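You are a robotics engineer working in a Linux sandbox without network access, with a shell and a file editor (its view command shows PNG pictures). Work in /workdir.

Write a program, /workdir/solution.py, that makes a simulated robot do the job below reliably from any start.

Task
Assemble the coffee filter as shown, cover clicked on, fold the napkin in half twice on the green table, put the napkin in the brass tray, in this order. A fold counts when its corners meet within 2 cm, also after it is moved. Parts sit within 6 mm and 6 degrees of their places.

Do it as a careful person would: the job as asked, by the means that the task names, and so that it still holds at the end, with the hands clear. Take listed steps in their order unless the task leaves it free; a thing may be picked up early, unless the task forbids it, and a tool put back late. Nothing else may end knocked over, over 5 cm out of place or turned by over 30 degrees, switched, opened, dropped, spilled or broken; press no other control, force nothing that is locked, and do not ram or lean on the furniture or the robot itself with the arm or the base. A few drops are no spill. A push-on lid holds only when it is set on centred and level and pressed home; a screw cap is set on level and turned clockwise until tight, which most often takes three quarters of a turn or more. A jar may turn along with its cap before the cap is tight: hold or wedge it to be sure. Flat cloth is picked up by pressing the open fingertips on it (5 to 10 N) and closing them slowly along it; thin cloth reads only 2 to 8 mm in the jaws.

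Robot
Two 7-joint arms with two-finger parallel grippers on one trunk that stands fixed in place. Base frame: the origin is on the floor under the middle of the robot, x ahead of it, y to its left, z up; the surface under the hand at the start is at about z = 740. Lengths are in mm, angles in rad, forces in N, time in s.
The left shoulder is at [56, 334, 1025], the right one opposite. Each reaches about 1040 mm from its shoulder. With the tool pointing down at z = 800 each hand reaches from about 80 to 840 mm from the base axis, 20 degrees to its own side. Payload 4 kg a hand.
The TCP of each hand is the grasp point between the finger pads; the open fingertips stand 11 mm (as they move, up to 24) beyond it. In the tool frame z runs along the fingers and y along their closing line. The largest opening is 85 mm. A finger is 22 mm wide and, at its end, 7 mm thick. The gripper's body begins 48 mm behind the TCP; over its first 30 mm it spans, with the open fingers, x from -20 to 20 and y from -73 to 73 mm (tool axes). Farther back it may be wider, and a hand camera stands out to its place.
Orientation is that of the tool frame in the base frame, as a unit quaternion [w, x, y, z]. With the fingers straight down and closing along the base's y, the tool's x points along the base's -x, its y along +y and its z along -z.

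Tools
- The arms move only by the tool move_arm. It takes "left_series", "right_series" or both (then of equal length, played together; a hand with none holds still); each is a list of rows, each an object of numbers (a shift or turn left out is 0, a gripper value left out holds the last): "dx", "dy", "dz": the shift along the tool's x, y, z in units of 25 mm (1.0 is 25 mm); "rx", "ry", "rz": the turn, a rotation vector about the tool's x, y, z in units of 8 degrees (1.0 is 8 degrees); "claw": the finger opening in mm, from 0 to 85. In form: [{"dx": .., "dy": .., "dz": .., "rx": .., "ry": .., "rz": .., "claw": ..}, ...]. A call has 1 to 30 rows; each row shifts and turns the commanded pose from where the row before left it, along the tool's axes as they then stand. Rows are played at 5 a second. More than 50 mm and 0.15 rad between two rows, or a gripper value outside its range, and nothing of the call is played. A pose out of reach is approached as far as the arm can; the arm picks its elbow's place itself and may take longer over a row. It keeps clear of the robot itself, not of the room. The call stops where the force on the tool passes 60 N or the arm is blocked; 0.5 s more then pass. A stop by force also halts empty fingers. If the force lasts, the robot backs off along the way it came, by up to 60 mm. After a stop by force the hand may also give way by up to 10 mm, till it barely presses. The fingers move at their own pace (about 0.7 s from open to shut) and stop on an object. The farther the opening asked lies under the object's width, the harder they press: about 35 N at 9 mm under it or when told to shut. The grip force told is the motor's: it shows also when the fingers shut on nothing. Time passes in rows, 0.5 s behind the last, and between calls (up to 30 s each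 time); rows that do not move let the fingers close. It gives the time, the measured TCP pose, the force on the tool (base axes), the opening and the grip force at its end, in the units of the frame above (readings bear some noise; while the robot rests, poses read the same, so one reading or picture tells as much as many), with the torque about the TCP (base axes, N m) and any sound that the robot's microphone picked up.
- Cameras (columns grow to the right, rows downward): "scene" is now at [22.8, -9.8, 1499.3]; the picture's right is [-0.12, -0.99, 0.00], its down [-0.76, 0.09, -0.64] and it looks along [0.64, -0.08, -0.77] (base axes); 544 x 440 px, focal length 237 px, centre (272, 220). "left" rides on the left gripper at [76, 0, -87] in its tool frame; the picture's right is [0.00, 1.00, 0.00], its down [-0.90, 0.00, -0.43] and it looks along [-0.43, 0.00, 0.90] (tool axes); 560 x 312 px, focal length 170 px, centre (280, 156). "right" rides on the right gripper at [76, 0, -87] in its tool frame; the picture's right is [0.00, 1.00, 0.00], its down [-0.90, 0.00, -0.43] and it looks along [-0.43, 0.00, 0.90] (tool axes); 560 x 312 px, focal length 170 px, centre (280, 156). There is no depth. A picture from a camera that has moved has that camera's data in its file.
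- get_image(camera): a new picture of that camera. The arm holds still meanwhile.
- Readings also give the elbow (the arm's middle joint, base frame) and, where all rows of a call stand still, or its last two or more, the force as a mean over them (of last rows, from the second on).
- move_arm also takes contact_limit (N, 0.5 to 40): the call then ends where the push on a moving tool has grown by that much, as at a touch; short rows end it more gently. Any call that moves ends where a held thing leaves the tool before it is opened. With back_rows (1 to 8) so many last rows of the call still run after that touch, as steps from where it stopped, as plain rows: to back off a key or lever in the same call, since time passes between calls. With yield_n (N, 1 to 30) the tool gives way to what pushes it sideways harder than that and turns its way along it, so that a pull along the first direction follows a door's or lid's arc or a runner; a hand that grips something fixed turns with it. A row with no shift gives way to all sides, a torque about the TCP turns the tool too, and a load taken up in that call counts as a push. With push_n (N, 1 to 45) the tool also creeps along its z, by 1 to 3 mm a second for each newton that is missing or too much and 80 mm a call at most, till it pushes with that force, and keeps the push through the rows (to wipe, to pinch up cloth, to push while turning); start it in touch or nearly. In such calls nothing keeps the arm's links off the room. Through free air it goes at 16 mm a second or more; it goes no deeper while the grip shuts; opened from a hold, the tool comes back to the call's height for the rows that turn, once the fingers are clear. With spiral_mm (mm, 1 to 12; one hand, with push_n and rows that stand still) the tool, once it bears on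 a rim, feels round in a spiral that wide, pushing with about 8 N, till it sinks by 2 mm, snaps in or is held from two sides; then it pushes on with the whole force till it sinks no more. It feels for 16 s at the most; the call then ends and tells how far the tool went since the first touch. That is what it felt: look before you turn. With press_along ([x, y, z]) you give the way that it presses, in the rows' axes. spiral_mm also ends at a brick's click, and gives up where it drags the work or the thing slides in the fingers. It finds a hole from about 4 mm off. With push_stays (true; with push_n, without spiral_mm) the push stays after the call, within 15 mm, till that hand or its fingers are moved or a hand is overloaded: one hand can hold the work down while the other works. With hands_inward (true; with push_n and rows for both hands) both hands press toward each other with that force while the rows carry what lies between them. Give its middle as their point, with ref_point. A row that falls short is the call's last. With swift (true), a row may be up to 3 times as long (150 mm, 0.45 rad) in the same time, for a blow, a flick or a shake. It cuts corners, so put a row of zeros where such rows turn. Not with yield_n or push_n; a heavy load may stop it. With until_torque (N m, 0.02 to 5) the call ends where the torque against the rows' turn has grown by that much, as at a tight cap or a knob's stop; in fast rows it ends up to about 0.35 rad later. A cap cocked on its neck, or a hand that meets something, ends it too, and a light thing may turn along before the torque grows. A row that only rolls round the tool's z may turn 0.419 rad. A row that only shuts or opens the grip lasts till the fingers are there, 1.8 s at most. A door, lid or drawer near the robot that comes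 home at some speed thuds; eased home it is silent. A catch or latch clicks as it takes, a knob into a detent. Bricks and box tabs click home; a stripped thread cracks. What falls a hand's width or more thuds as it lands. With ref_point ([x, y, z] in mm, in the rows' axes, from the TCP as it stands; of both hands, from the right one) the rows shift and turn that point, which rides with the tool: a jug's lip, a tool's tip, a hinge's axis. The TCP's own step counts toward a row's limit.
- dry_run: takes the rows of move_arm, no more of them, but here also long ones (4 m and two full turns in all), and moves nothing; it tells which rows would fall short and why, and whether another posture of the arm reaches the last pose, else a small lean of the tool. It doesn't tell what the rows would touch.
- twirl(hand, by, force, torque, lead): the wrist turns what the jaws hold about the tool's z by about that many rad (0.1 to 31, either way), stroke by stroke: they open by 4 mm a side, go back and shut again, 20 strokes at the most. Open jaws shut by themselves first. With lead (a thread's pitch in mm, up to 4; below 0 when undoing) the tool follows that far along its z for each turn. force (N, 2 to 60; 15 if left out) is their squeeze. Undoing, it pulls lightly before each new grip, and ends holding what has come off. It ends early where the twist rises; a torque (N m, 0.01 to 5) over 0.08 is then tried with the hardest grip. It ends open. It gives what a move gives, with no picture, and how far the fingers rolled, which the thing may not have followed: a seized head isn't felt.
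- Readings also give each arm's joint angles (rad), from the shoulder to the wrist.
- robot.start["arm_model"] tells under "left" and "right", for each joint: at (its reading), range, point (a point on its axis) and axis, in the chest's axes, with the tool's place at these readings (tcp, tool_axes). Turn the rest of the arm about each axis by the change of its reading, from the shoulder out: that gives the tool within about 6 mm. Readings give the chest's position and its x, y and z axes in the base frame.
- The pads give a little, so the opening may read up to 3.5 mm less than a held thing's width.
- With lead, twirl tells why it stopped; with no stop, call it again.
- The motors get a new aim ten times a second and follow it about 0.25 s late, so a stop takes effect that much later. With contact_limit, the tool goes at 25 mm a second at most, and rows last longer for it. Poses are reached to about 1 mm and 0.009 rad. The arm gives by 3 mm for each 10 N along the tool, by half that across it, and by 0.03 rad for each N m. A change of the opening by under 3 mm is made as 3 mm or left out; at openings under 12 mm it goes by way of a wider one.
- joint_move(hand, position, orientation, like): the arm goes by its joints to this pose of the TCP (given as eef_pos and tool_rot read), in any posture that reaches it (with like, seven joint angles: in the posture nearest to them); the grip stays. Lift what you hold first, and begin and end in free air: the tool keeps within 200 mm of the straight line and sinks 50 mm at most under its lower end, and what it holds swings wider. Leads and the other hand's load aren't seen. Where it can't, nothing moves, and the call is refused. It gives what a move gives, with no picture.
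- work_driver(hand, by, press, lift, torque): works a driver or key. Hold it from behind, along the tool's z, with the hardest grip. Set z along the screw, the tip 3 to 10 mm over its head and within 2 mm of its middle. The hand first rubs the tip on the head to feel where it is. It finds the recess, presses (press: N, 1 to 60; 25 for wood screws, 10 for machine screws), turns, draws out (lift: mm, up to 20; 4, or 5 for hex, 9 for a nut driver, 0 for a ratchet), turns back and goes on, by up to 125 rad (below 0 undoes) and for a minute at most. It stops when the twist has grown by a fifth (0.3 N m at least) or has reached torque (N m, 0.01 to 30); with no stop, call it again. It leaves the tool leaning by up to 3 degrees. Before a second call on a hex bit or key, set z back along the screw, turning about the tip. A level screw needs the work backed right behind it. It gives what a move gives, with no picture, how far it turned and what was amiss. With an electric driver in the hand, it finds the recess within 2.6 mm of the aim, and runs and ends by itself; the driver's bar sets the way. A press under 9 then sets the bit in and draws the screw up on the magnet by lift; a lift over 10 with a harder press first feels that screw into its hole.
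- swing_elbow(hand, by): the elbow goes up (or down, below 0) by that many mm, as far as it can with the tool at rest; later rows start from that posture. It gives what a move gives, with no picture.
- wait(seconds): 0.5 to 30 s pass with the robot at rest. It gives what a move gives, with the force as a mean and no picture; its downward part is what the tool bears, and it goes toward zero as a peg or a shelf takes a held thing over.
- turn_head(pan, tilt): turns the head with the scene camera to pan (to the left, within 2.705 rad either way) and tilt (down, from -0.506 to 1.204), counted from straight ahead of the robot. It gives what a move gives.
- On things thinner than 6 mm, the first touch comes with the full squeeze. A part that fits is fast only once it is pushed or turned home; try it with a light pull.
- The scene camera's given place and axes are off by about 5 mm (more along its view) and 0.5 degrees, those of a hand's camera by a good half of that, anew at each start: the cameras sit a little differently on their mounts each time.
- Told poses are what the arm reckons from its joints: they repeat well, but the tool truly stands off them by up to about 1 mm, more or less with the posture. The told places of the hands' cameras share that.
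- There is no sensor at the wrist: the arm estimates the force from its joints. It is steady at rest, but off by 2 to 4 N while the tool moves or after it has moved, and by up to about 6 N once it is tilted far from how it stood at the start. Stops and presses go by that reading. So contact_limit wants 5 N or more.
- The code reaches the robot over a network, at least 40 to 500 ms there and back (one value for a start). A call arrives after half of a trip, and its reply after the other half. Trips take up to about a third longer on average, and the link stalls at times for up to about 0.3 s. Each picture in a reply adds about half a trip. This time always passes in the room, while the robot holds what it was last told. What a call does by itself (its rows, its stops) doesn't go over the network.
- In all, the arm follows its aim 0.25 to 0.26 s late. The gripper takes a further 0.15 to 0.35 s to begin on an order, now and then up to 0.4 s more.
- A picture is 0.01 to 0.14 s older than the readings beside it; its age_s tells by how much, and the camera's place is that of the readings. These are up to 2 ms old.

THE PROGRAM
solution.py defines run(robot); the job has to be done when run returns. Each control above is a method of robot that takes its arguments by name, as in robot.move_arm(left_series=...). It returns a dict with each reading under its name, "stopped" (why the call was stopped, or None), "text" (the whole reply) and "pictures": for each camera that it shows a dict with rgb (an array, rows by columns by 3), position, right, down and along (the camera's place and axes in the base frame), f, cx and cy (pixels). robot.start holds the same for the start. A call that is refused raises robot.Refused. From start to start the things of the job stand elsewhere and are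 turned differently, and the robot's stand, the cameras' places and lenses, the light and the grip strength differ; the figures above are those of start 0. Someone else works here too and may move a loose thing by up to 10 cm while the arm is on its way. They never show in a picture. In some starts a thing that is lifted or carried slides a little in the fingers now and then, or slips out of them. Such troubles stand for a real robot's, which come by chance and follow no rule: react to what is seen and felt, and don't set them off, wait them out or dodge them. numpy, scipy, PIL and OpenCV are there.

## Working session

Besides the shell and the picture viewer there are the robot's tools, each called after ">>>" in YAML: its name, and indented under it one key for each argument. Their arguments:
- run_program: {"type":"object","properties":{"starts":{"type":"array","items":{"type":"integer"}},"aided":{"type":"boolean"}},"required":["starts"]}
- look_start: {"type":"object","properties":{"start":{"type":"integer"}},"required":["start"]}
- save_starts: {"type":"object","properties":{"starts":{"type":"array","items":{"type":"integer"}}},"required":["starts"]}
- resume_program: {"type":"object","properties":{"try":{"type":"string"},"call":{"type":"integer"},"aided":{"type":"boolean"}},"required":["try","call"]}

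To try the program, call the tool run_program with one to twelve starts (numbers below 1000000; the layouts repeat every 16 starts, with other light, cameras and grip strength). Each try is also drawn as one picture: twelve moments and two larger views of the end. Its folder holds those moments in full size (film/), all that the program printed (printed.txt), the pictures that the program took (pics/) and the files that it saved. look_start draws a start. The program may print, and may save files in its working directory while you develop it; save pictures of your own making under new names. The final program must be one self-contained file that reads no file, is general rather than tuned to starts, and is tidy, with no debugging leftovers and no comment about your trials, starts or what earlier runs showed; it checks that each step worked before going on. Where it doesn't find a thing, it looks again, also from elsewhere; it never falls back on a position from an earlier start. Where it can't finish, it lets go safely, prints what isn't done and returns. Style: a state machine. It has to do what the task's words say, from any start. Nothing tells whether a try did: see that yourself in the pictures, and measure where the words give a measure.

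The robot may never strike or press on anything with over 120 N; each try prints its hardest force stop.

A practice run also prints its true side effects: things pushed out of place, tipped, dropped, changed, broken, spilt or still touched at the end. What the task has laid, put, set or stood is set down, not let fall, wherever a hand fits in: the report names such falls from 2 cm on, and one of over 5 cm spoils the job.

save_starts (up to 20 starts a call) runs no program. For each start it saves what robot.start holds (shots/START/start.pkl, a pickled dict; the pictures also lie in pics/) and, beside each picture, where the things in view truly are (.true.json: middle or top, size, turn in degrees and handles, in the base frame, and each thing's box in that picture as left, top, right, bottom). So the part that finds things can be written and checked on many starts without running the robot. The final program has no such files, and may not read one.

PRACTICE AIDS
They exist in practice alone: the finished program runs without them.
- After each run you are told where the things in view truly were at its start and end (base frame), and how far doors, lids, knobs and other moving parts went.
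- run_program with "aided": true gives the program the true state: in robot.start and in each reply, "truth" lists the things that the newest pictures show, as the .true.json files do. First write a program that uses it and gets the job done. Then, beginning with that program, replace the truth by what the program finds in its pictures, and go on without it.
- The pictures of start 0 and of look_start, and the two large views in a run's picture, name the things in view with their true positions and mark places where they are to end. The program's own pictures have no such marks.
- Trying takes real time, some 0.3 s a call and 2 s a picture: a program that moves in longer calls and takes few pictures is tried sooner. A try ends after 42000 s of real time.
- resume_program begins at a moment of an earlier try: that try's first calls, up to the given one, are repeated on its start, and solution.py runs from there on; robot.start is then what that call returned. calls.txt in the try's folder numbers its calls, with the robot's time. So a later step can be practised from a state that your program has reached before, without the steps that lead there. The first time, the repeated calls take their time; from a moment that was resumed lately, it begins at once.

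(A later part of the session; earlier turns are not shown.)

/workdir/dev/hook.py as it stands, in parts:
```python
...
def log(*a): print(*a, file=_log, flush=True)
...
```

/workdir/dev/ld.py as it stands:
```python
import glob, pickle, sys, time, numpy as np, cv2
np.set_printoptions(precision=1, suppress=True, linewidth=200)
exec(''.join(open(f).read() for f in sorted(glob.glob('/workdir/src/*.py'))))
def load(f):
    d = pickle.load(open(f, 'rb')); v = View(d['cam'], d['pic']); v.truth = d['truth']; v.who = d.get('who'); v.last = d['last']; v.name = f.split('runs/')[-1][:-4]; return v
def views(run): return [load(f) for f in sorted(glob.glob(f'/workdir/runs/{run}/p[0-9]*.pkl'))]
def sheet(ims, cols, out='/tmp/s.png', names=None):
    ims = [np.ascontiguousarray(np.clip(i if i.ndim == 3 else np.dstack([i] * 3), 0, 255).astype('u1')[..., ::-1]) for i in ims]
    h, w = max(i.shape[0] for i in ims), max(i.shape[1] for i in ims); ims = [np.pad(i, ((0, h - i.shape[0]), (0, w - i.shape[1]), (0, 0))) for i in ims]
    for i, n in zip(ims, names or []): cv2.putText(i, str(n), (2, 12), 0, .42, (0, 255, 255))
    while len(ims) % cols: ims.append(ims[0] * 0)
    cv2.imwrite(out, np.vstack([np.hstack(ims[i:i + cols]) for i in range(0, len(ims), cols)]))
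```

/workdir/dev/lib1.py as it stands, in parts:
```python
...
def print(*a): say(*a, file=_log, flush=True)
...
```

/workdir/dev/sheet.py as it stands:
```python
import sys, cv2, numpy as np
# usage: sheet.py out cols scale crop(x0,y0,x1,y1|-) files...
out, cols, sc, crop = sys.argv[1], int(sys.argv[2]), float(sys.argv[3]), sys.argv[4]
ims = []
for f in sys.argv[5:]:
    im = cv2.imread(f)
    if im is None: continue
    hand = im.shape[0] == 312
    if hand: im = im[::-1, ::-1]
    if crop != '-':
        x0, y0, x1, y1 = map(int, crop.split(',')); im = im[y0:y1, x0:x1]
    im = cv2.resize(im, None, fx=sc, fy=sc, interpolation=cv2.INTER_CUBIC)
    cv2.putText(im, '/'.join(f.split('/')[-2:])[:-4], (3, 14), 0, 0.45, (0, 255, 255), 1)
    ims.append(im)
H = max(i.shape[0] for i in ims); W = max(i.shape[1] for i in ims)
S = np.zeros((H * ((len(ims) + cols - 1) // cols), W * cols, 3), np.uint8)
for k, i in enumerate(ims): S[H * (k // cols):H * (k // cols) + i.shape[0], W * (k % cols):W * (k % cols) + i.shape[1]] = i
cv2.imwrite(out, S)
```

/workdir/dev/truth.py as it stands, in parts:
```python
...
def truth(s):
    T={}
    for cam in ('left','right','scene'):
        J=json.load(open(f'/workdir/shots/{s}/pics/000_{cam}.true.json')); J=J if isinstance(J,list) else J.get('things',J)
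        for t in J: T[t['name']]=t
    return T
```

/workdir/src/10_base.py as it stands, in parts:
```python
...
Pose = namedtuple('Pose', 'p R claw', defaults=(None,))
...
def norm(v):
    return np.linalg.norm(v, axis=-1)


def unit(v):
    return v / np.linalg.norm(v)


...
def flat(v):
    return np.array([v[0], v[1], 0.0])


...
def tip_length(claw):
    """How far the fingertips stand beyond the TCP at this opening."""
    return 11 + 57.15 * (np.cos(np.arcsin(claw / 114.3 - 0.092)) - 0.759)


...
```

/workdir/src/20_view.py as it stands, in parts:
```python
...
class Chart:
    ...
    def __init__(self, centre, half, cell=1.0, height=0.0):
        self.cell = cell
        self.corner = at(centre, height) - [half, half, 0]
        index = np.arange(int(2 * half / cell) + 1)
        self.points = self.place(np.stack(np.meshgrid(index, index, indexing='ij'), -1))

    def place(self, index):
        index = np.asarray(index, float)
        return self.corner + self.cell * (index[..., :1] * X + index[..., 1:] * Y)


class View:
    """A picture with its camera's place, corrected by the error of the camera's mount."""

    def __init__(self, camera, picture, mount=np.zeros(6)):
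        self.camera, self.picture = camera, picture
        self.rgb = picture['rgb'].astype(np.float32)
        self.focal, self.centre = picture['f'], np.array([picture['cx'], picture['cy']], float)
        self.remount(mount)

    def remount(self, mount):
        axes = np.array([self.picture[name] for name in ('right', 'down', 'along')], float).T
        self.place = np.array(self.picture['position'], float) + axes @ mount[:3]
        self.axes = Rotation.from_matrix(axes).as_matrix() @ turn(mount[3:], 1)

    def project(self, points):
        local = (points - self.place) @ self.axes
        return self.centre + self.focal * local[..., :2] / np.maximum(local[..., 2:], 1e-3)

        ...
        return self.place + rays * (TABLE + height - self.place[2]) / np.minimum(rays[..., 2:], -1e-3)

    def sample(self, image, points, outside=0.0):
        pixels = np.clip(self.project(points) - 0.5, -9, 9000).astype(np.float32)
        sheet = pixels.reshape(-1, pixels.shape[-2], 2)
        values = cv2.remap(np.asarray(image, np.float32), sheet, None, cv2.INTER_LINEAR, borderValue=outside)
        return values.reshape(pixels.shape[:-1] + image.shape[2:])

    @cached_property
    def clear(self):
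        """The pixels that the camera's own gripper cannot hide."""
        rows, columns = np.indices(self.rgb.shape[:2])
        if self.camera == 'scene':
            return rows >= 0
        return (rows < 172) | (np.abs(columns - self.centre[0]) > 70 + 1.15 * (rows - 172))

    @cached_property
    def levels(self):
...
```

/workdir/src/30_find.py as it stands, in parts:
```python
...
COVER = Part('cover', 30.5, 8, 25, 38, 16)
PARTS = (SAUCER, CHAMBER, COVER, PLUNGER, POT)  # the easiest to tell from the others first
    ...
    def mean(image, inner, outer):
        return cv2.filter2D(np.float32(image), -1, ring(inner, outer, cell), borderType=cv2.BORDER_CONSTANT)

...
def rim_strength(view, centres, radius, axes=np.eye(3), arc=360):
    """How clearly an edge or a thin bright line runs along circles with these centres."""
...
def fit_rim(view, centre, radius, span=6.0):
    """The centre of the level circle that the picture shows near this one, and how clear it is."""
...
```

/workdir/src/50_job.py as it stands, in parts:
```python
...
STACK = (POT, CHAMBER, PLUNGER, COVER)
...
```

```bash
cd /workdir/runs; sed -n '/CMP fit 0.93 pot/,/CMP done/p' 058_start4/log.txt | cut -c1-170; sed -n '/CMP fit 0.91 pot/,$p' 058_start6/log.txt | cut -c1-170; ls 058_start4/p*.png | head -14 | tr '\n' ' '; ls 058_start6/p*.png | tr '\n' ' '
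```

```text
CMP fit 0.93 pot [-0.6  0. ] [740.0, 800.0] 0
#14 move_arm 25.8 fetch_part:693 run:759  l [695.8, 350.1, 832.9] F[-0.2, 0.7, 0.3] w78.4 g0.1
#15 move_arm 28.4 fetch_part:694 run:759 {'contact_limit': 10} l [695.9, 350.0, 787.3] F[0.1, 0.9, 0.3] w78.4 g0.0
#16 move_arm 30.6 fetch_part:696 run:759  l [695.8, 349.6, 788.0] F[-0.4, 0.9, 0.3] w54.1 g20.4
#17 PIC left fetch_part:699 run:759
HELD pot [-0.4 -0.2 18. ] 0
#18 move_arm 32.1 fetch_part:702 run:759  l [695.3, 349.7, 801.1] F[0.6, 1.6, -1.7] w54.1 g20.5
#19 PIC left fetch_part:703 run:759
HELD pot [-0.3 -0.7 16.1] 0
#20 move_arm 35.1 go:589 stack_part:715  l [697.5, 294.9, 816.5] F[0.8, 0.6, 0.2] w53.6 g20.5
#21 PIC left stack_part:716 run:759
HELD pot [-7.1 -0.1 46.5] 0
CMP base 0.97 saucer [ 0.7 -0.5] [740.0, 752.0] 0
#22 move_arm 36.9 stack_part:724 run:759  l [728.2, 239.4, 817.3] F[-1.7, 2.0, 2.8] w53.2 g19.7
#23 move_arm 37.9 settle:204 stack_part:725  l [729.5, 239.8, 813.0] F[-3.7, 3.6, 11.9] w52.9 g20.4
#24 PIC left stack_part:726 run:759
HELD pot [-9.2 -0.1 43. ] 0
#25 move_arm 41.7 stack_part:727 run:759 {'contact_limit': 7} l [730.5, 237.7, 792.5] F[-1.1, 1.2, 12.8] w52.9 g19.7
foot at [ 1.87702678 -1.2413143   4.50084585]
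#26 move_arm 44.0 stack_part:730 run:759  l [730.4, 237.6, 792.4] F[0.5, 1.0, 1.2] w70.4 g0.0
#27 move_arm 45.3 stack_part:731 run:759  l [728.5, 239.0, 837.4] F[0.2, 0.8, 1.4] w70.4 g0.1
#28 move_arm 46.7 stack_part:734 run:759  l [706.2, 278.7, 881.8] F[1.0, 0.5, 1.2] w70.4 g0.1
#29 PIC left stack_part:735 run:759
CMP done 0.87 pot [ 1.  -1.3] [740.0, 800.0] 0
CMP fit 0.91 pot [-0.1 -0.3] [740.0, 800.0] 0
#14 move_arm 23.6 fetch_part:693 run:759  l [501.4, 479.6, 832.7] F[-1.0, 1.1, 1.1] w78.4 g0.2
#15 move_arm 26.0 fetch_part:694 run:759 {'contact_limit': 10} l [501.5, 479.1, 788.3] F[0.0, -0.4, 1.1] w78.4 g0.0
#16 move_arm 27.9 fetch_part:696 run:759  l [501.4, 479.1, 788.4] F[0.0, -0.5, 1.2] w53.6 g37.4
#17 PIC left fetch_part:699 run:759
HELD pot [-1.9 -0.5 18.4] 0
#18 move_arm 28.8 fetch_part:702 run:759  l [502.3, 480.0, 803.0] F[0.3, 0.2, 0.5] w53.6 g37.3
#19 PIC left fetch_part:703 run:759
HELD pot [-1.   0.4 19. ] 0
#20 move_arm 30.1 go:589 stack_part:715  l [481.9, 425.3, 817.1] F[0.1, 1.3, 2.0] w52.8 g36.2
#21 PIC left stack_part:716 run:759
HELD pot [-7.6  0.1 41.1] 16
CMP base 0.88 saucer [ 0.  -0.9] [740.0, 752.0] 0
#22 move_arm 31.2 stack_part:724 run:759  l [481.6, 361.7, 819.3] F[-0.5, 2.6, 5.6] w52.8 g36.0
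#23 move_arm 31.9 settle:204 stack_part:725  l [482.7, 361.9, 814.6] F[-1.7, 2.6, 17.3] w52.8 g36.3
#24 move_arm 32.7 settle:207 stack_part:725  l [482.0, 363.1, 807.8] F[-1.1, 4.0, 17.6] w52.8 g35.9
#25 PIC left stack_part:726 run:759
HELD pot [-11.4   0.3  31. ] 16
#26 move_arm 35.8 stack_part:727 run:759 {'contact_limit': 7} l [482.0, 360.6, 785.2] F[0.0, 0.2, 18.9] w53.2 g36.6
foot at [ 1.61598579 -0.53935792 -3.17862536]
#27 move_arm 38.4 stack_part:730 run:759  l [481.5, 360.0, 786.1] F[1.0, -0.4, -0.4] w70.0 g0.1
#28 move_arm 39.3 stack_part:731 run:759  l [480.6, 360.9, 833.3] F[-0.3, -0.5, -1.6] w70.0 g0.1
#29 move_arm 40.3 stack_part:734 run:759  l [481.4, 407.7, 882.2] F[1.0, -0.5, -0.4] w70.0 g0.0
#30 PIC left stack_part:735 run:759
CMP done 0.34 pot [ -5.3 -31.4] [736.0, 819.0] 21
plan chamber (np.float64(92.0), 0, 90)
#31 move_arm 43.0 go:589 fetch_part:681  l [356.8, 614.8, 884.9] F[-0.6, -0.8, -1.2] w78.0 g0.1
#32 PIC left fetch_part:682 run:759
CMP near chamber [ 1. -2.] [740.0, 806.0] 0
CMP fit 0.95 chamber [-0.3 -0.4] [740.0, 806.0] 0
#33 move_arm 44.9 fetch_part:693 run:759  l [355.6, 573.2, 837.5] F[0.9, 0.8, 2.4] w78.0 g0.1
#34 move_arm 47.3 fetch_part:694 run:759 {'contact_limit': 10} l [355.6, 572.5, 792.7] F[0.7, -0.5, 1.7] w78.0 g0.0
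#35 move_arm 49.1 fetch_part:696 run:759  l [355.6, 573.1, 792.5] F[-0.1, -0.3, 1.7] w53.6 g37.4
#36 PIC left fetch_part:699 run:759
HELD chamber [-0.9 -0.4 19.5] 0
#37 move_arm 50.0 fetch_part:702 run:759  l [355.5, 573.2, 806.9] F[0.0, 0.2, -2.9] w53.6 g37.6
#38 PIC left fetch_part:703 run:759
HELD chamber [-0.8 -0.5 19.9] 0
#39 move_arm 51.7 go:589 stack_part:715  l [451.6, 460.3, 855.5] F[0.2, -0.2, 0.3] w0.0 g8.2
    | stopped in row 4 (left hand): the held thing left the tool; the commanded pose is now the measured one
058_start4/p003.png 058_start4/p004.png 058_start4/p006.png 058_start4/p007.png 058_start4/p009.png 058_start4/p011.png 058_start4/p013.png 058_start4/p017.png 058_start4/p019.png 058_start4/p021.png 058_start4/p024.png 058_start4/p029.png 058_start4/p031.png 058_start4/p035.png 058_start6/p003.png 058_start6/p004.png 058_start6/p006.png 058_start6/p007.png 058_start6/p009.png 058_start6/p011.png 058_start6/p013.png 058_start6/p017.png 058_start6/p019.png 058_start6/p021.png 058_start6/p025.png 058_start6/p030.png 058_start6/p032.png 058_start6/p036.png 058_start6/p038.png 
```

```bash
cd /workdir/runs; python ../dev/sheet.py /tmp/s.png 4 1.7 180,40,380,290 058_start4/p019.png 058_start4/p021.png 058_start4/p024.png 058_start4/p029.png 058_start6/p019.png 058_start6/p021.png 058_start6/p025.png 058_start6/p030.png; python ../dev/sheet.py /tmp/t.png 3 0.83 - 058_start1/p00[346].png 058_start7/p00[346].png 058_start3/p00[346].png 058_start0/p00[346].png
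```

```text
(no output)
```

View /tmp/s.png

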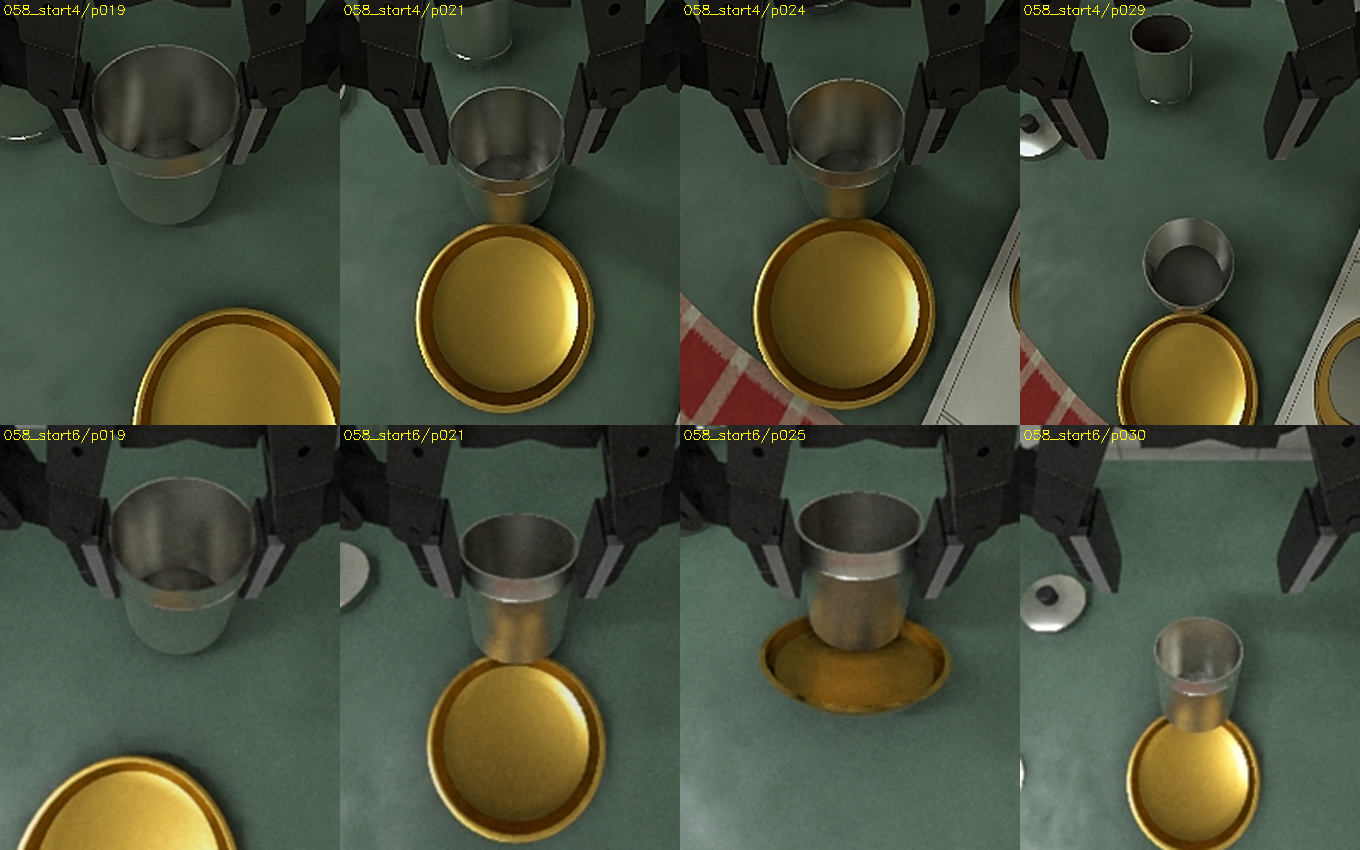

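View /tmp/t.png

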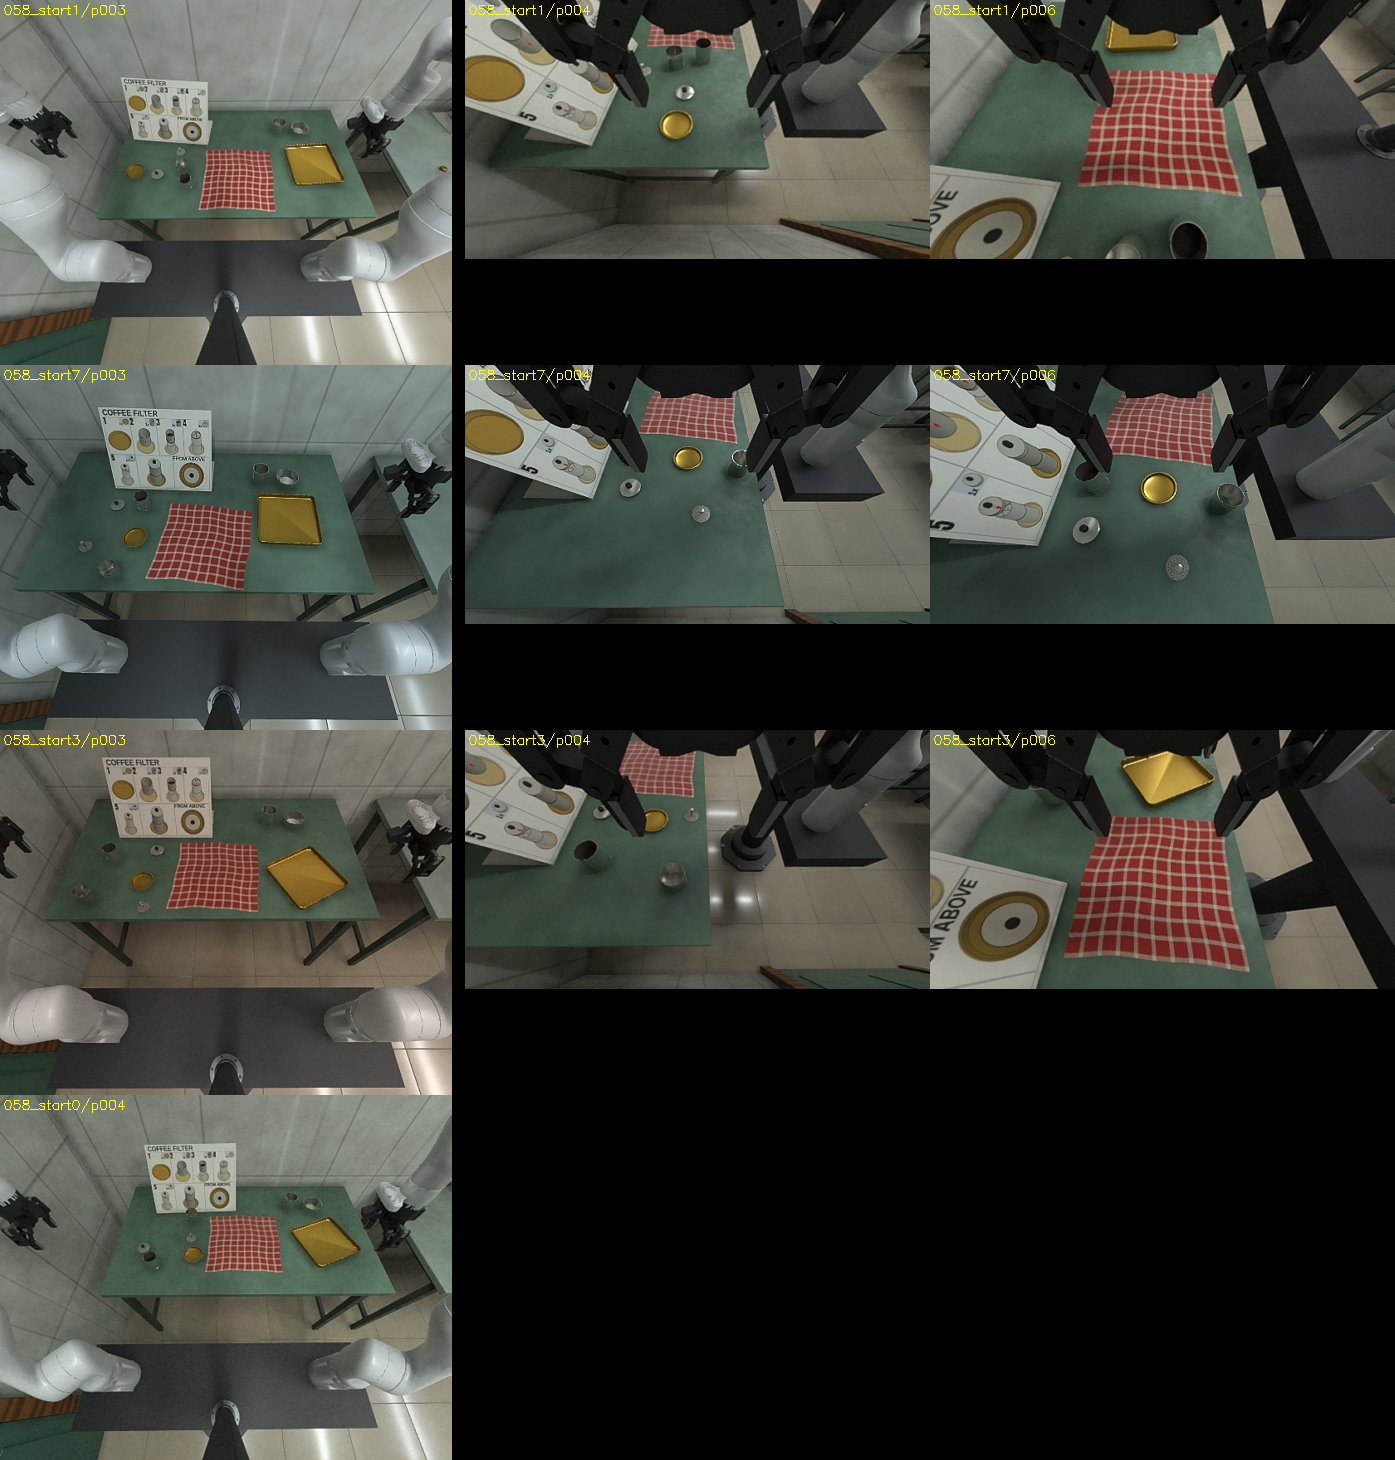

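```bash
cd /workdir
cat > /tmp/a.py <<'E'
exec(open('/workdir/dev/ld.py').read())
for s in range(16):
    d = pickle.load(open(f'/workdir/shots/{s}/start.pkl', 'rb')); out = [s]
    for cam in ('left', 'right'):
        p = d['pictures'][cam]; w, x, y, z = d[cam + '_tool_rot']; R = Rotation.from_quat([x, y, z, w]).as_matrix()
        out += [R.T @ (np.array(p['position']) - d[cam + '_eef_pos']), np.round(R.T @ p['along'] * 100), round(p['f'])]
    p = d['pictures']['scene']; print(*out, np.array(p['position']), round(p['f']), p['rgb'].shape[:2])
E
python /tmp/a.py
```

```text
0 [ 76.2  -0.4 -87.4] [-43.  -0.  90.] 170 [ 76.2   0.9 -87. ] [-43.  -0.  90.] 170 [  22.8   -9.8 1499.3] 237 (440, 544)
1 [ 76.3   0.3 -87.5] [-43.   0.  90.] 170 [ 76.5  -0.7 -87.2] [-43.   0.  90.] 170 [  13.    -5.1 1487. ] 214 (440, 544)
2 [ 76.3   0.5 -87.4] [-43.  -0.  90.] 170 [ 77.1   0.  -87. ] [-43.  -0.  90.] 170 [   6.     5.4 1480.5] 242 (440, 544)
3 [ 76.3  -0.2 -87.7] [-43.   0.  90.] 170 [ 75.5   0.8 -87. ] [-43.   0.  90.] 170 [  21.2    5.7 1496.5] 277 (440, 544)
4 [ 75.7   0.5 -87.9] [-43.  -0.  90.] 170 [ 77.2  -0.3 -87. ] [-43.  -0.  90.] 170 [  19.2    0.5 1493.8] 251 (440, 544)
5 [ 76.7   0.2 -87.3] [-43.   0.  90.] 170 [ 75.7  -0.7 -87.2] [-43.   0.  90.] 170 [  23.9    0.4 1500.1] 227 (440, 544)
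6 [ 76.5  -0.7 -87.8] [-43.  -0.  90.] 170 [ 75.5   0.5 -87. ] [-43.   0.  90.] 170 [  11.4    4.4 1485.4] 266 (440, 544)
7 [ 76.4  -0.4 -87.5] [-43.  -0.  90.] 170 [ 75.8   0.2 -87. ] [-43.  -0.  90.] 170 [   7.     8.6 1481.8] 274 (440, 544)
8 [ 76.4  -0.5 -87.5] [-43.   0.  90.] 170 [ 75.9   0.9 -87. ] [-43.   0.  90.] 170 [  13.1   10.4 1487.8] 234 (440, 544)
9 [ 76.6   0.7 -87.9] [-43.   0.  90.] 170 [ 76.6  -0.8 -87.1] [-43.   0.  90.] 170 [  14.7    5.8 1488.9] 246 (440, 544)
10 [ 76.4   0.5 -87.4] [-43.  -0.  90.] 170 [ 76.7  -0.6 -86.6] [-43.  -0.  90.] 170 [  16.5   10.6 1491.4] 249 (440, 544)
11 [ 76.7  -0.9 -87.8] [-43.   0.  90.] 170 [ 74.8   0.3 -86.1] [-43.  -0.  90.] 170 [   9.3   -6.7 1483.6] 260 (440, 544)
12 [ 76.3   0.3 -87.8] [-43.   0.  90.] 170 [ 77.2  -0.5 -86.9] [-43.   0.  90.] 170 [  12.3    5.  1486.3] 217 (440, 544)
13 [ 76.4   0.7 -87.8] [-43.   0.  90.] 170 [ 76.7  -0.8 -86.9] [-43.   0.  90.] 170 [  19.1   -5.4 1493.8] 252 (440, 544)
14 [ 76.3   0.6 -87.9] [-43.   0.  90.] 170 [ 77.1  -0.6 -87.1] [-43.  -0.  90.] 170 [  15.8   10.9 1490.7] 282 (440, 544)
15 [ 76.8   0.4 -87.5] [-43.  -0.  90.] 170 [ 76.   -0.5 -86.8] [-43.  -0.  90.] 170 [  16.8    9.8 1491.7] 224 (440, 544)
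```

```bash
cd /workdir; cat > /tmp/a.py <<'E'
exec(open('/workdir/dev/ld.py').read())
def finger_outline(claw):
    tip, half = tip_length(claw), claw / 2
    return [(12, half - 1, tip + 1), (12, half + 9, tip + 1), (-12, half - 1, tip + 1), (-12, half + 12, tip + 1), (20, half + 24, tip - 46), (-20, half + 24, tip - 46), (12, half - 1, tip - 40), (-12, half - 1, tip - 40)], \
           [(20, half + 24, tip - 46), (-20, half + 24, tip - 46), (20, half - 1, tip - 45), (-20, half - 1, tip - 45), (20, 0.25 * claw + 52, -80), (-20, 0.25 * claw + 52, -80), (20, 5, -80), (-20, 5, -80)], \
           [(38, 0, -72), (30, 30, -72), (-30, 30, -68), (-30, 0, -68), (20, 0, -52), (20, 25, -52)]
ims = []
for f in ('058_start1/p004', '058_start2/p013', '057_start9/p050', '057_start9/p092'):
    v = load(f'/workdir/runs/{f}.pkl'); w, x, y, z = v.last['left_tool_rot']; R = Rotation.from_quat([x, y, z, w]).as_matrix(); p = np.array(v.last['left_eef_pos'])
    im = np.clip(v.rgb * 1.6, 0, 255).astype('u1').copy()
    for side in (1, -1):
        for piece in finger_outline(v.last['left_grip_width']):
            px = v.project(p + (np.array(piece) * [1, side, 1]) @ R.T)
            cv2.polylines(im, [cv2.convexHull(px.astype(np.int32))], True, (255, 255, 0), 1)
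    ims.append(im)
sheet(ims, 2)
E
python /tmp/a.py
```

```text
Traceback (most recent call last):
  File "/tmp/a.py", line 9, in <module>
    v = load(f'/workdir/runs/{f}.pkl'); w, x, y, z = v.last['left_tool_rot']; R = Rotation.from_quat([x, y, z, w]).as_matrix(); p = np.array(v.last['left_eef_pos'])
  File "<string>", line 5, in load
FileNotFoundError: [Errno 2] No such file or directory: '/workdir/runs/058_start2/p013.pkl'
```

View /tmp/s.png

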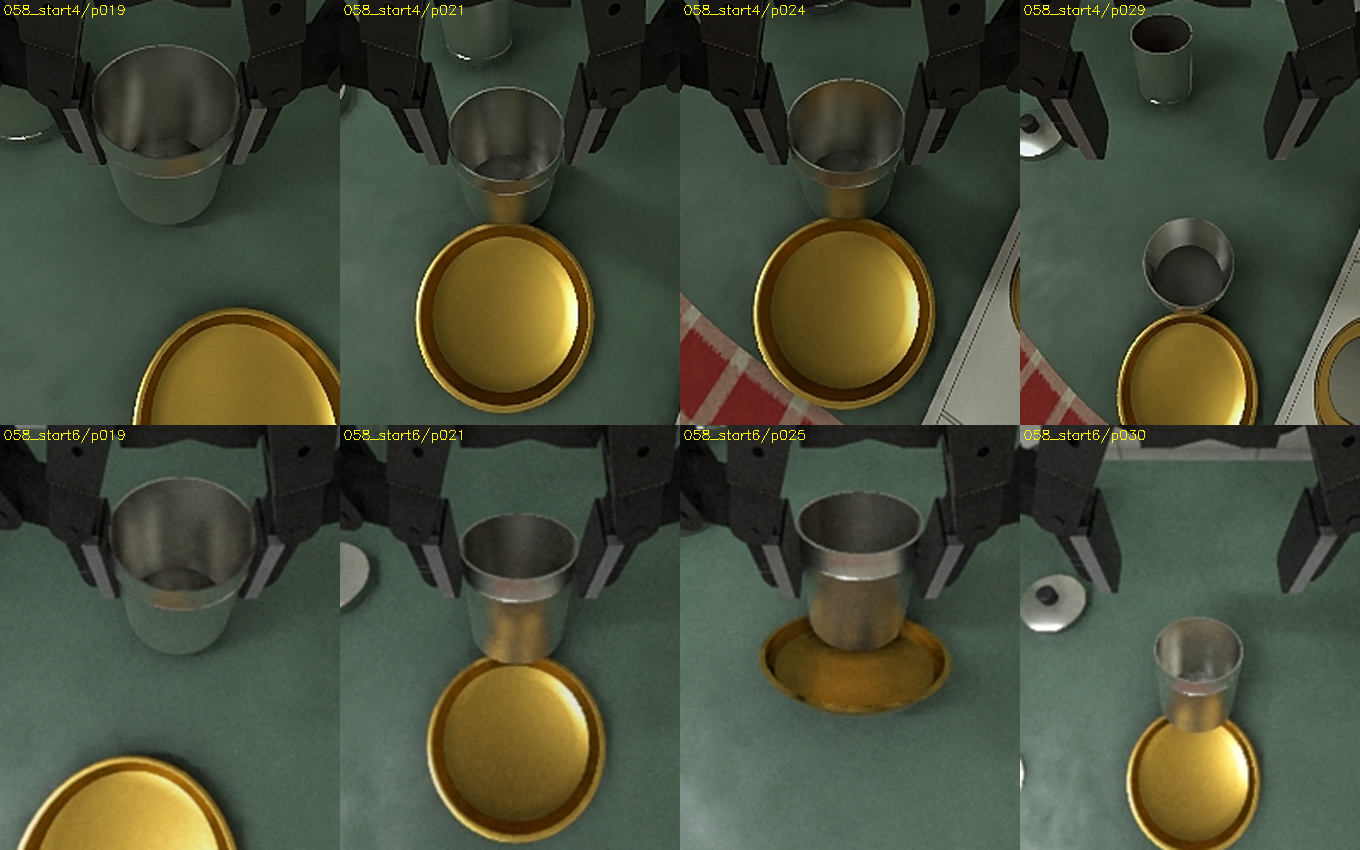

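```bash
cd /workdir; sed -i 's#058_start2/p013#058_start4/p021#' /tmp/a.py; python /tmp/a.py
```

```text
(no output)
```

View /tmp/s.png

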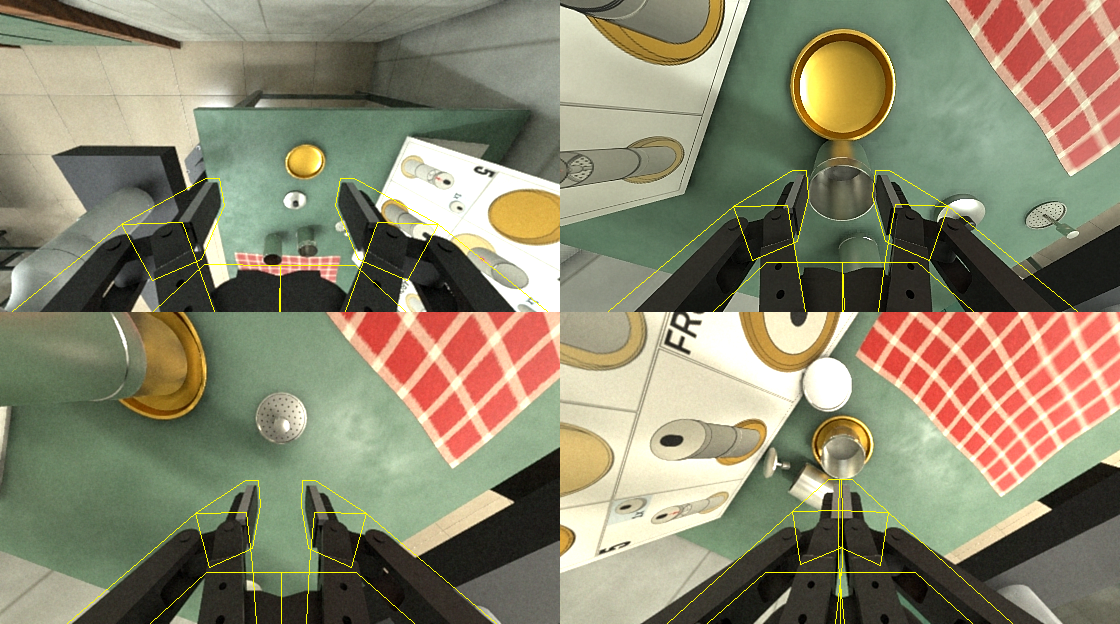

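```bash
cd /workdir; python - <<'E'
s = open('src/20_view.py').read()
s = s.replace("""    def __init__(self, camera, picture, mount=np.zeros(6)):
        self.camera, self.picture = camera, picture
""", """    def __init__(self, camera, picture, mount, hand=None):
        self.camera, self.picture, self.hand = camera, picture, hand
""")
a = s.index("        rows, columns = np.indices(self.rgb.shape[:2])"); b = s.index("    @cached_property\n    def levels")
s = s[:a] + """        clear = np.ones(self.rgb.shape[:2], np.uint8)
        for piece in gripper_pieces(self.hand.claw) if self.hand else ():
            pixels = self.project(self.hand.p + piece @ self.hand.R.T)
            cv2.fillConvexPoly(clear, cv2.convexHull(pixels.astype(np.int32)), 0)
        return clear

""" + s[b:]
s = s.replace("class View:", '''def gripper_pieces(claw):
    """Corner points, in the tool's frame, of convex pieces that cover the gripper."""
    tip, half = tip_length(claw), claw / 2
    knuckle = [(20, half + 25, tip - 45), (20, half - 1, tip - 45)]
    finger = [(12, half - 1, tip + 1), (12, half + 11, tip + 1), *knuckle]
    link = [*knuckle, (20, 0.2 * claw + 58, -80), (20, 5, -80)]
    body = [(38, 0, -72), (30, 30, -72), (20, 0, -52), (20, 25, -52)]
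    return [np.array([(x * front, y * side, z) for x, y, z in piece for front in (1, -1)])
            for piece in (finger, link, body) for side in (1, -1)]


class View:''')
s = s.replace("The pixels that the camera's own gripper cannot hide.", "The pixels that the camera's own gripper does not hide.")
open('src/20_view.py', 'w').write(s)
s = open('dev/ld.py').read()
s = s.replace("v = View(d['cam'], d['pic']);", "v = View(d['cam'], d['pic'], d.get('mount', np.zeros(6)), hand_of(d));")
s = s.replace("def load(f):", """def hand_of(d):
    c = d['cam']
    if c == 'scene': return None
    w, x, y, z = d['last'][c + '_tool_rot']; return Pose(np.array(d['last'][c + '_eef_pos'], float), Rotation.from_quat([x, y, z, w]).as_matrix(), d['last'][c + '_grip_width'])
def mounts(run):
    import re
    l = [l for l in open(glob.glob(f'/workdir/runs/{run}/log.txt')[0]) if l.startswith('calib')]
    return {k: np.array(v) for k, v in eval(l[0][l[0].index('{'):]).items()} if l else {}
def load(f):""")
s = s.replace("def views(run): return [load(f) for f in sorted(glob.glob(f'/workdir/runs/{run}/p[0-9]*.pkl'))]", """def views(run):
    vs = [load(f) for f in sorted(glob.glob(f'/workdir/runs/{run}/p[0-9]*.pkl'))]; m = mounts(run)
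    for v in vs:
        if v.camera in m: v.remount(m[v.camera])
    return vs
NAME = dict(saucer='drip saucer', pot='filter pot', chamber='coffee chamber', plunger='plunger', cover='filter cover')
def runs(pat): return [r.split('/')[-1] for r in sorted(glob.glob('/workdir/runs/' + pat))]""")
open('dev/ld.py', 'w').write(s)
E
cat > /tmp/a.py <<'E'
exec(open('/workdir/dev/ld.py').read())
# profile of radius/height of edges on held parts, using truth
res = {}
for run in ['057_start9', '058_start2', '058_start5', '058_start7', '058_start4']:
    for v in views(run):
        if v.camera != 'left': continue
        for part in STACK:
            t = v.truth.get(NAME[part.name])
            if not t or abs(v.hand.claw - part.width) > 1.5 or v.last['left_grip_force'] < 10 or t['tilt'] > 1: continue
            c = np.array(t['centre'], float); c[2] = np.mean(t['foot_top_z'])
            if norm((c - v.hand.p)[:2]) > 20: continue
            foot = c - Z * part.height / 2; e = unit(flat(v.place - c)); A = np.array([e, np.cross(Z, e), Z]).T
            hs = np.arange(-4, part.height + 5, 1.); rs = np.arange(part.radius - 6, part.radius + 3, 1.)
            res.setdefault(part, []).append(np.array([rim_strength(v, foot + hs[:, None] * Z, r, A, 170) for r in rs]))
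for part, m in res.items():
    m = np.mean(m, 0); print(part.name, len(res[part]))
    pk = (m == ndimage.maximum_filter(m, (9, 5))) & (m > 0.3)
    print([(part.radius - 6 + i, j - 4, round(m[i, j], 2)) for i, j in np.argwhere(pk).tolist()])
E
python /tmp/a.py
```

```text
pot 22
[(27, 4, np.float32(0.6)), (27, 61, np.float32(0.83)), (28, 50, np.float32(0.8)), (29, 64, np.float32(0.81))]
chamber 11
[(21, 58, np.float32(0.84)), (26, 66, np.float32(0.98)), (27, 8, np.float32(0.78))]
plunger 11
[(20, 36, np.float32(0.73)), (23, 3, np.float32(0.91))]
cover 11
[(24.5, 29, np.float32(0.43)), (28.5, 11, np.float32(0.9))]
```

```bash
cd /workdir; cat > /tmp/a.py <<'E'
exec(open('/workdir/dev/ld.py').read())
res = {}
for run in ['057_start9'] + runs('058*'):
    for v in views(run):
        if v.camera != 'left': continue
        for part in PARTS:
            t = v.truth.get(NAME[part.name])
            if not t or v.last['left_grip_force'] > 10 or t['tilt'] > 1: continue
            c = np.array(t['centre'], float); c[2] = np.mean(t['foot_top_z']); foot = c - Z * part.height / 2
            if norm((c - v.place)[:2]) > 70 or v.place[2] - c[2] > 230: continue
            if part is not COVER and foot[2] > 741: continue
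            hs = np.arange(part.rim - 8, part.rim + 8.1, 2.); rs = np.arange(part.radius - 4, part.radius + 2, .5)
            m = np.array([[fit_rim(v, foot + h * Z, r, 3)[1] for h in hs] for r in rs]); k = np.argmax(m[:, 4])
            res.setdefault(part, []).append((rs[k], round(float(m[k, 4]), 2), int(foot[2] - 740), int(v.place[2] - c[2])))
for part, m in res.items(): print(part.name, [tuple(map(float, x)) for x in m])
E
python /tmp/a.py; python dev/sheet.py /tmp/s.png 4 4 235,60,325,140 runs/057_start9/p070.png $(for r in 058_start2 058_start4; do grep -B1 -E "CMP (near|done .*) cover" runs/$r/log.txt | grep PIC | sed "s/#\([0-9]*\) .*/runs\/$r\/p0\1.png/"; done) >/dev/null
```

```text
pot [(27.0, 0.9, 0.0, 192.0), (27.0, 0.93, 0.0, 189.0), (26.5, 0.95, 0.0, 196.0), (26.5, 0.94, 0.0, 199.0), (26.5, 0.92, 0.0, 194.0), (26.5, 0.92, 0.0, 197.0), (26.5, 0.96, 0.0, 194.0)]
saucer [(43.5, 0.96, 0.0, 220.0), (44.5, 0.95, 0.0, 216.0), (40.5, 0.98, 0.0, 223.0), (43.0, 0.96, 0.0, 220.0), (43.0, 0.88, 0.0, 225.0), (43.0, 0.98, 0.0, 222.0)]
chamber [(26.0, 0.99, 0.0, 195.0), (26.5, 1.0, 0.0, 196.0), (26.0, 1.0, 0.0, 199.0), (26.0, 0.99, 0.0, 200.0)]
plunger [(23.5, 0.89, 0.0, 148.0), (23.5, 0.92, 0.0, 150.0), (23.0, 0.92, 0.0, 151.0)]
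cover [(28.5, 0.95, 0.0, 157.0), (28.5, 0.97, 0.0, 161.0), (29.0, 0.96, 114.0, 160.0), (28.0, 0.97, 0.0, 161.0), (28.0, 0.97, 111.0, 162.0)]
```

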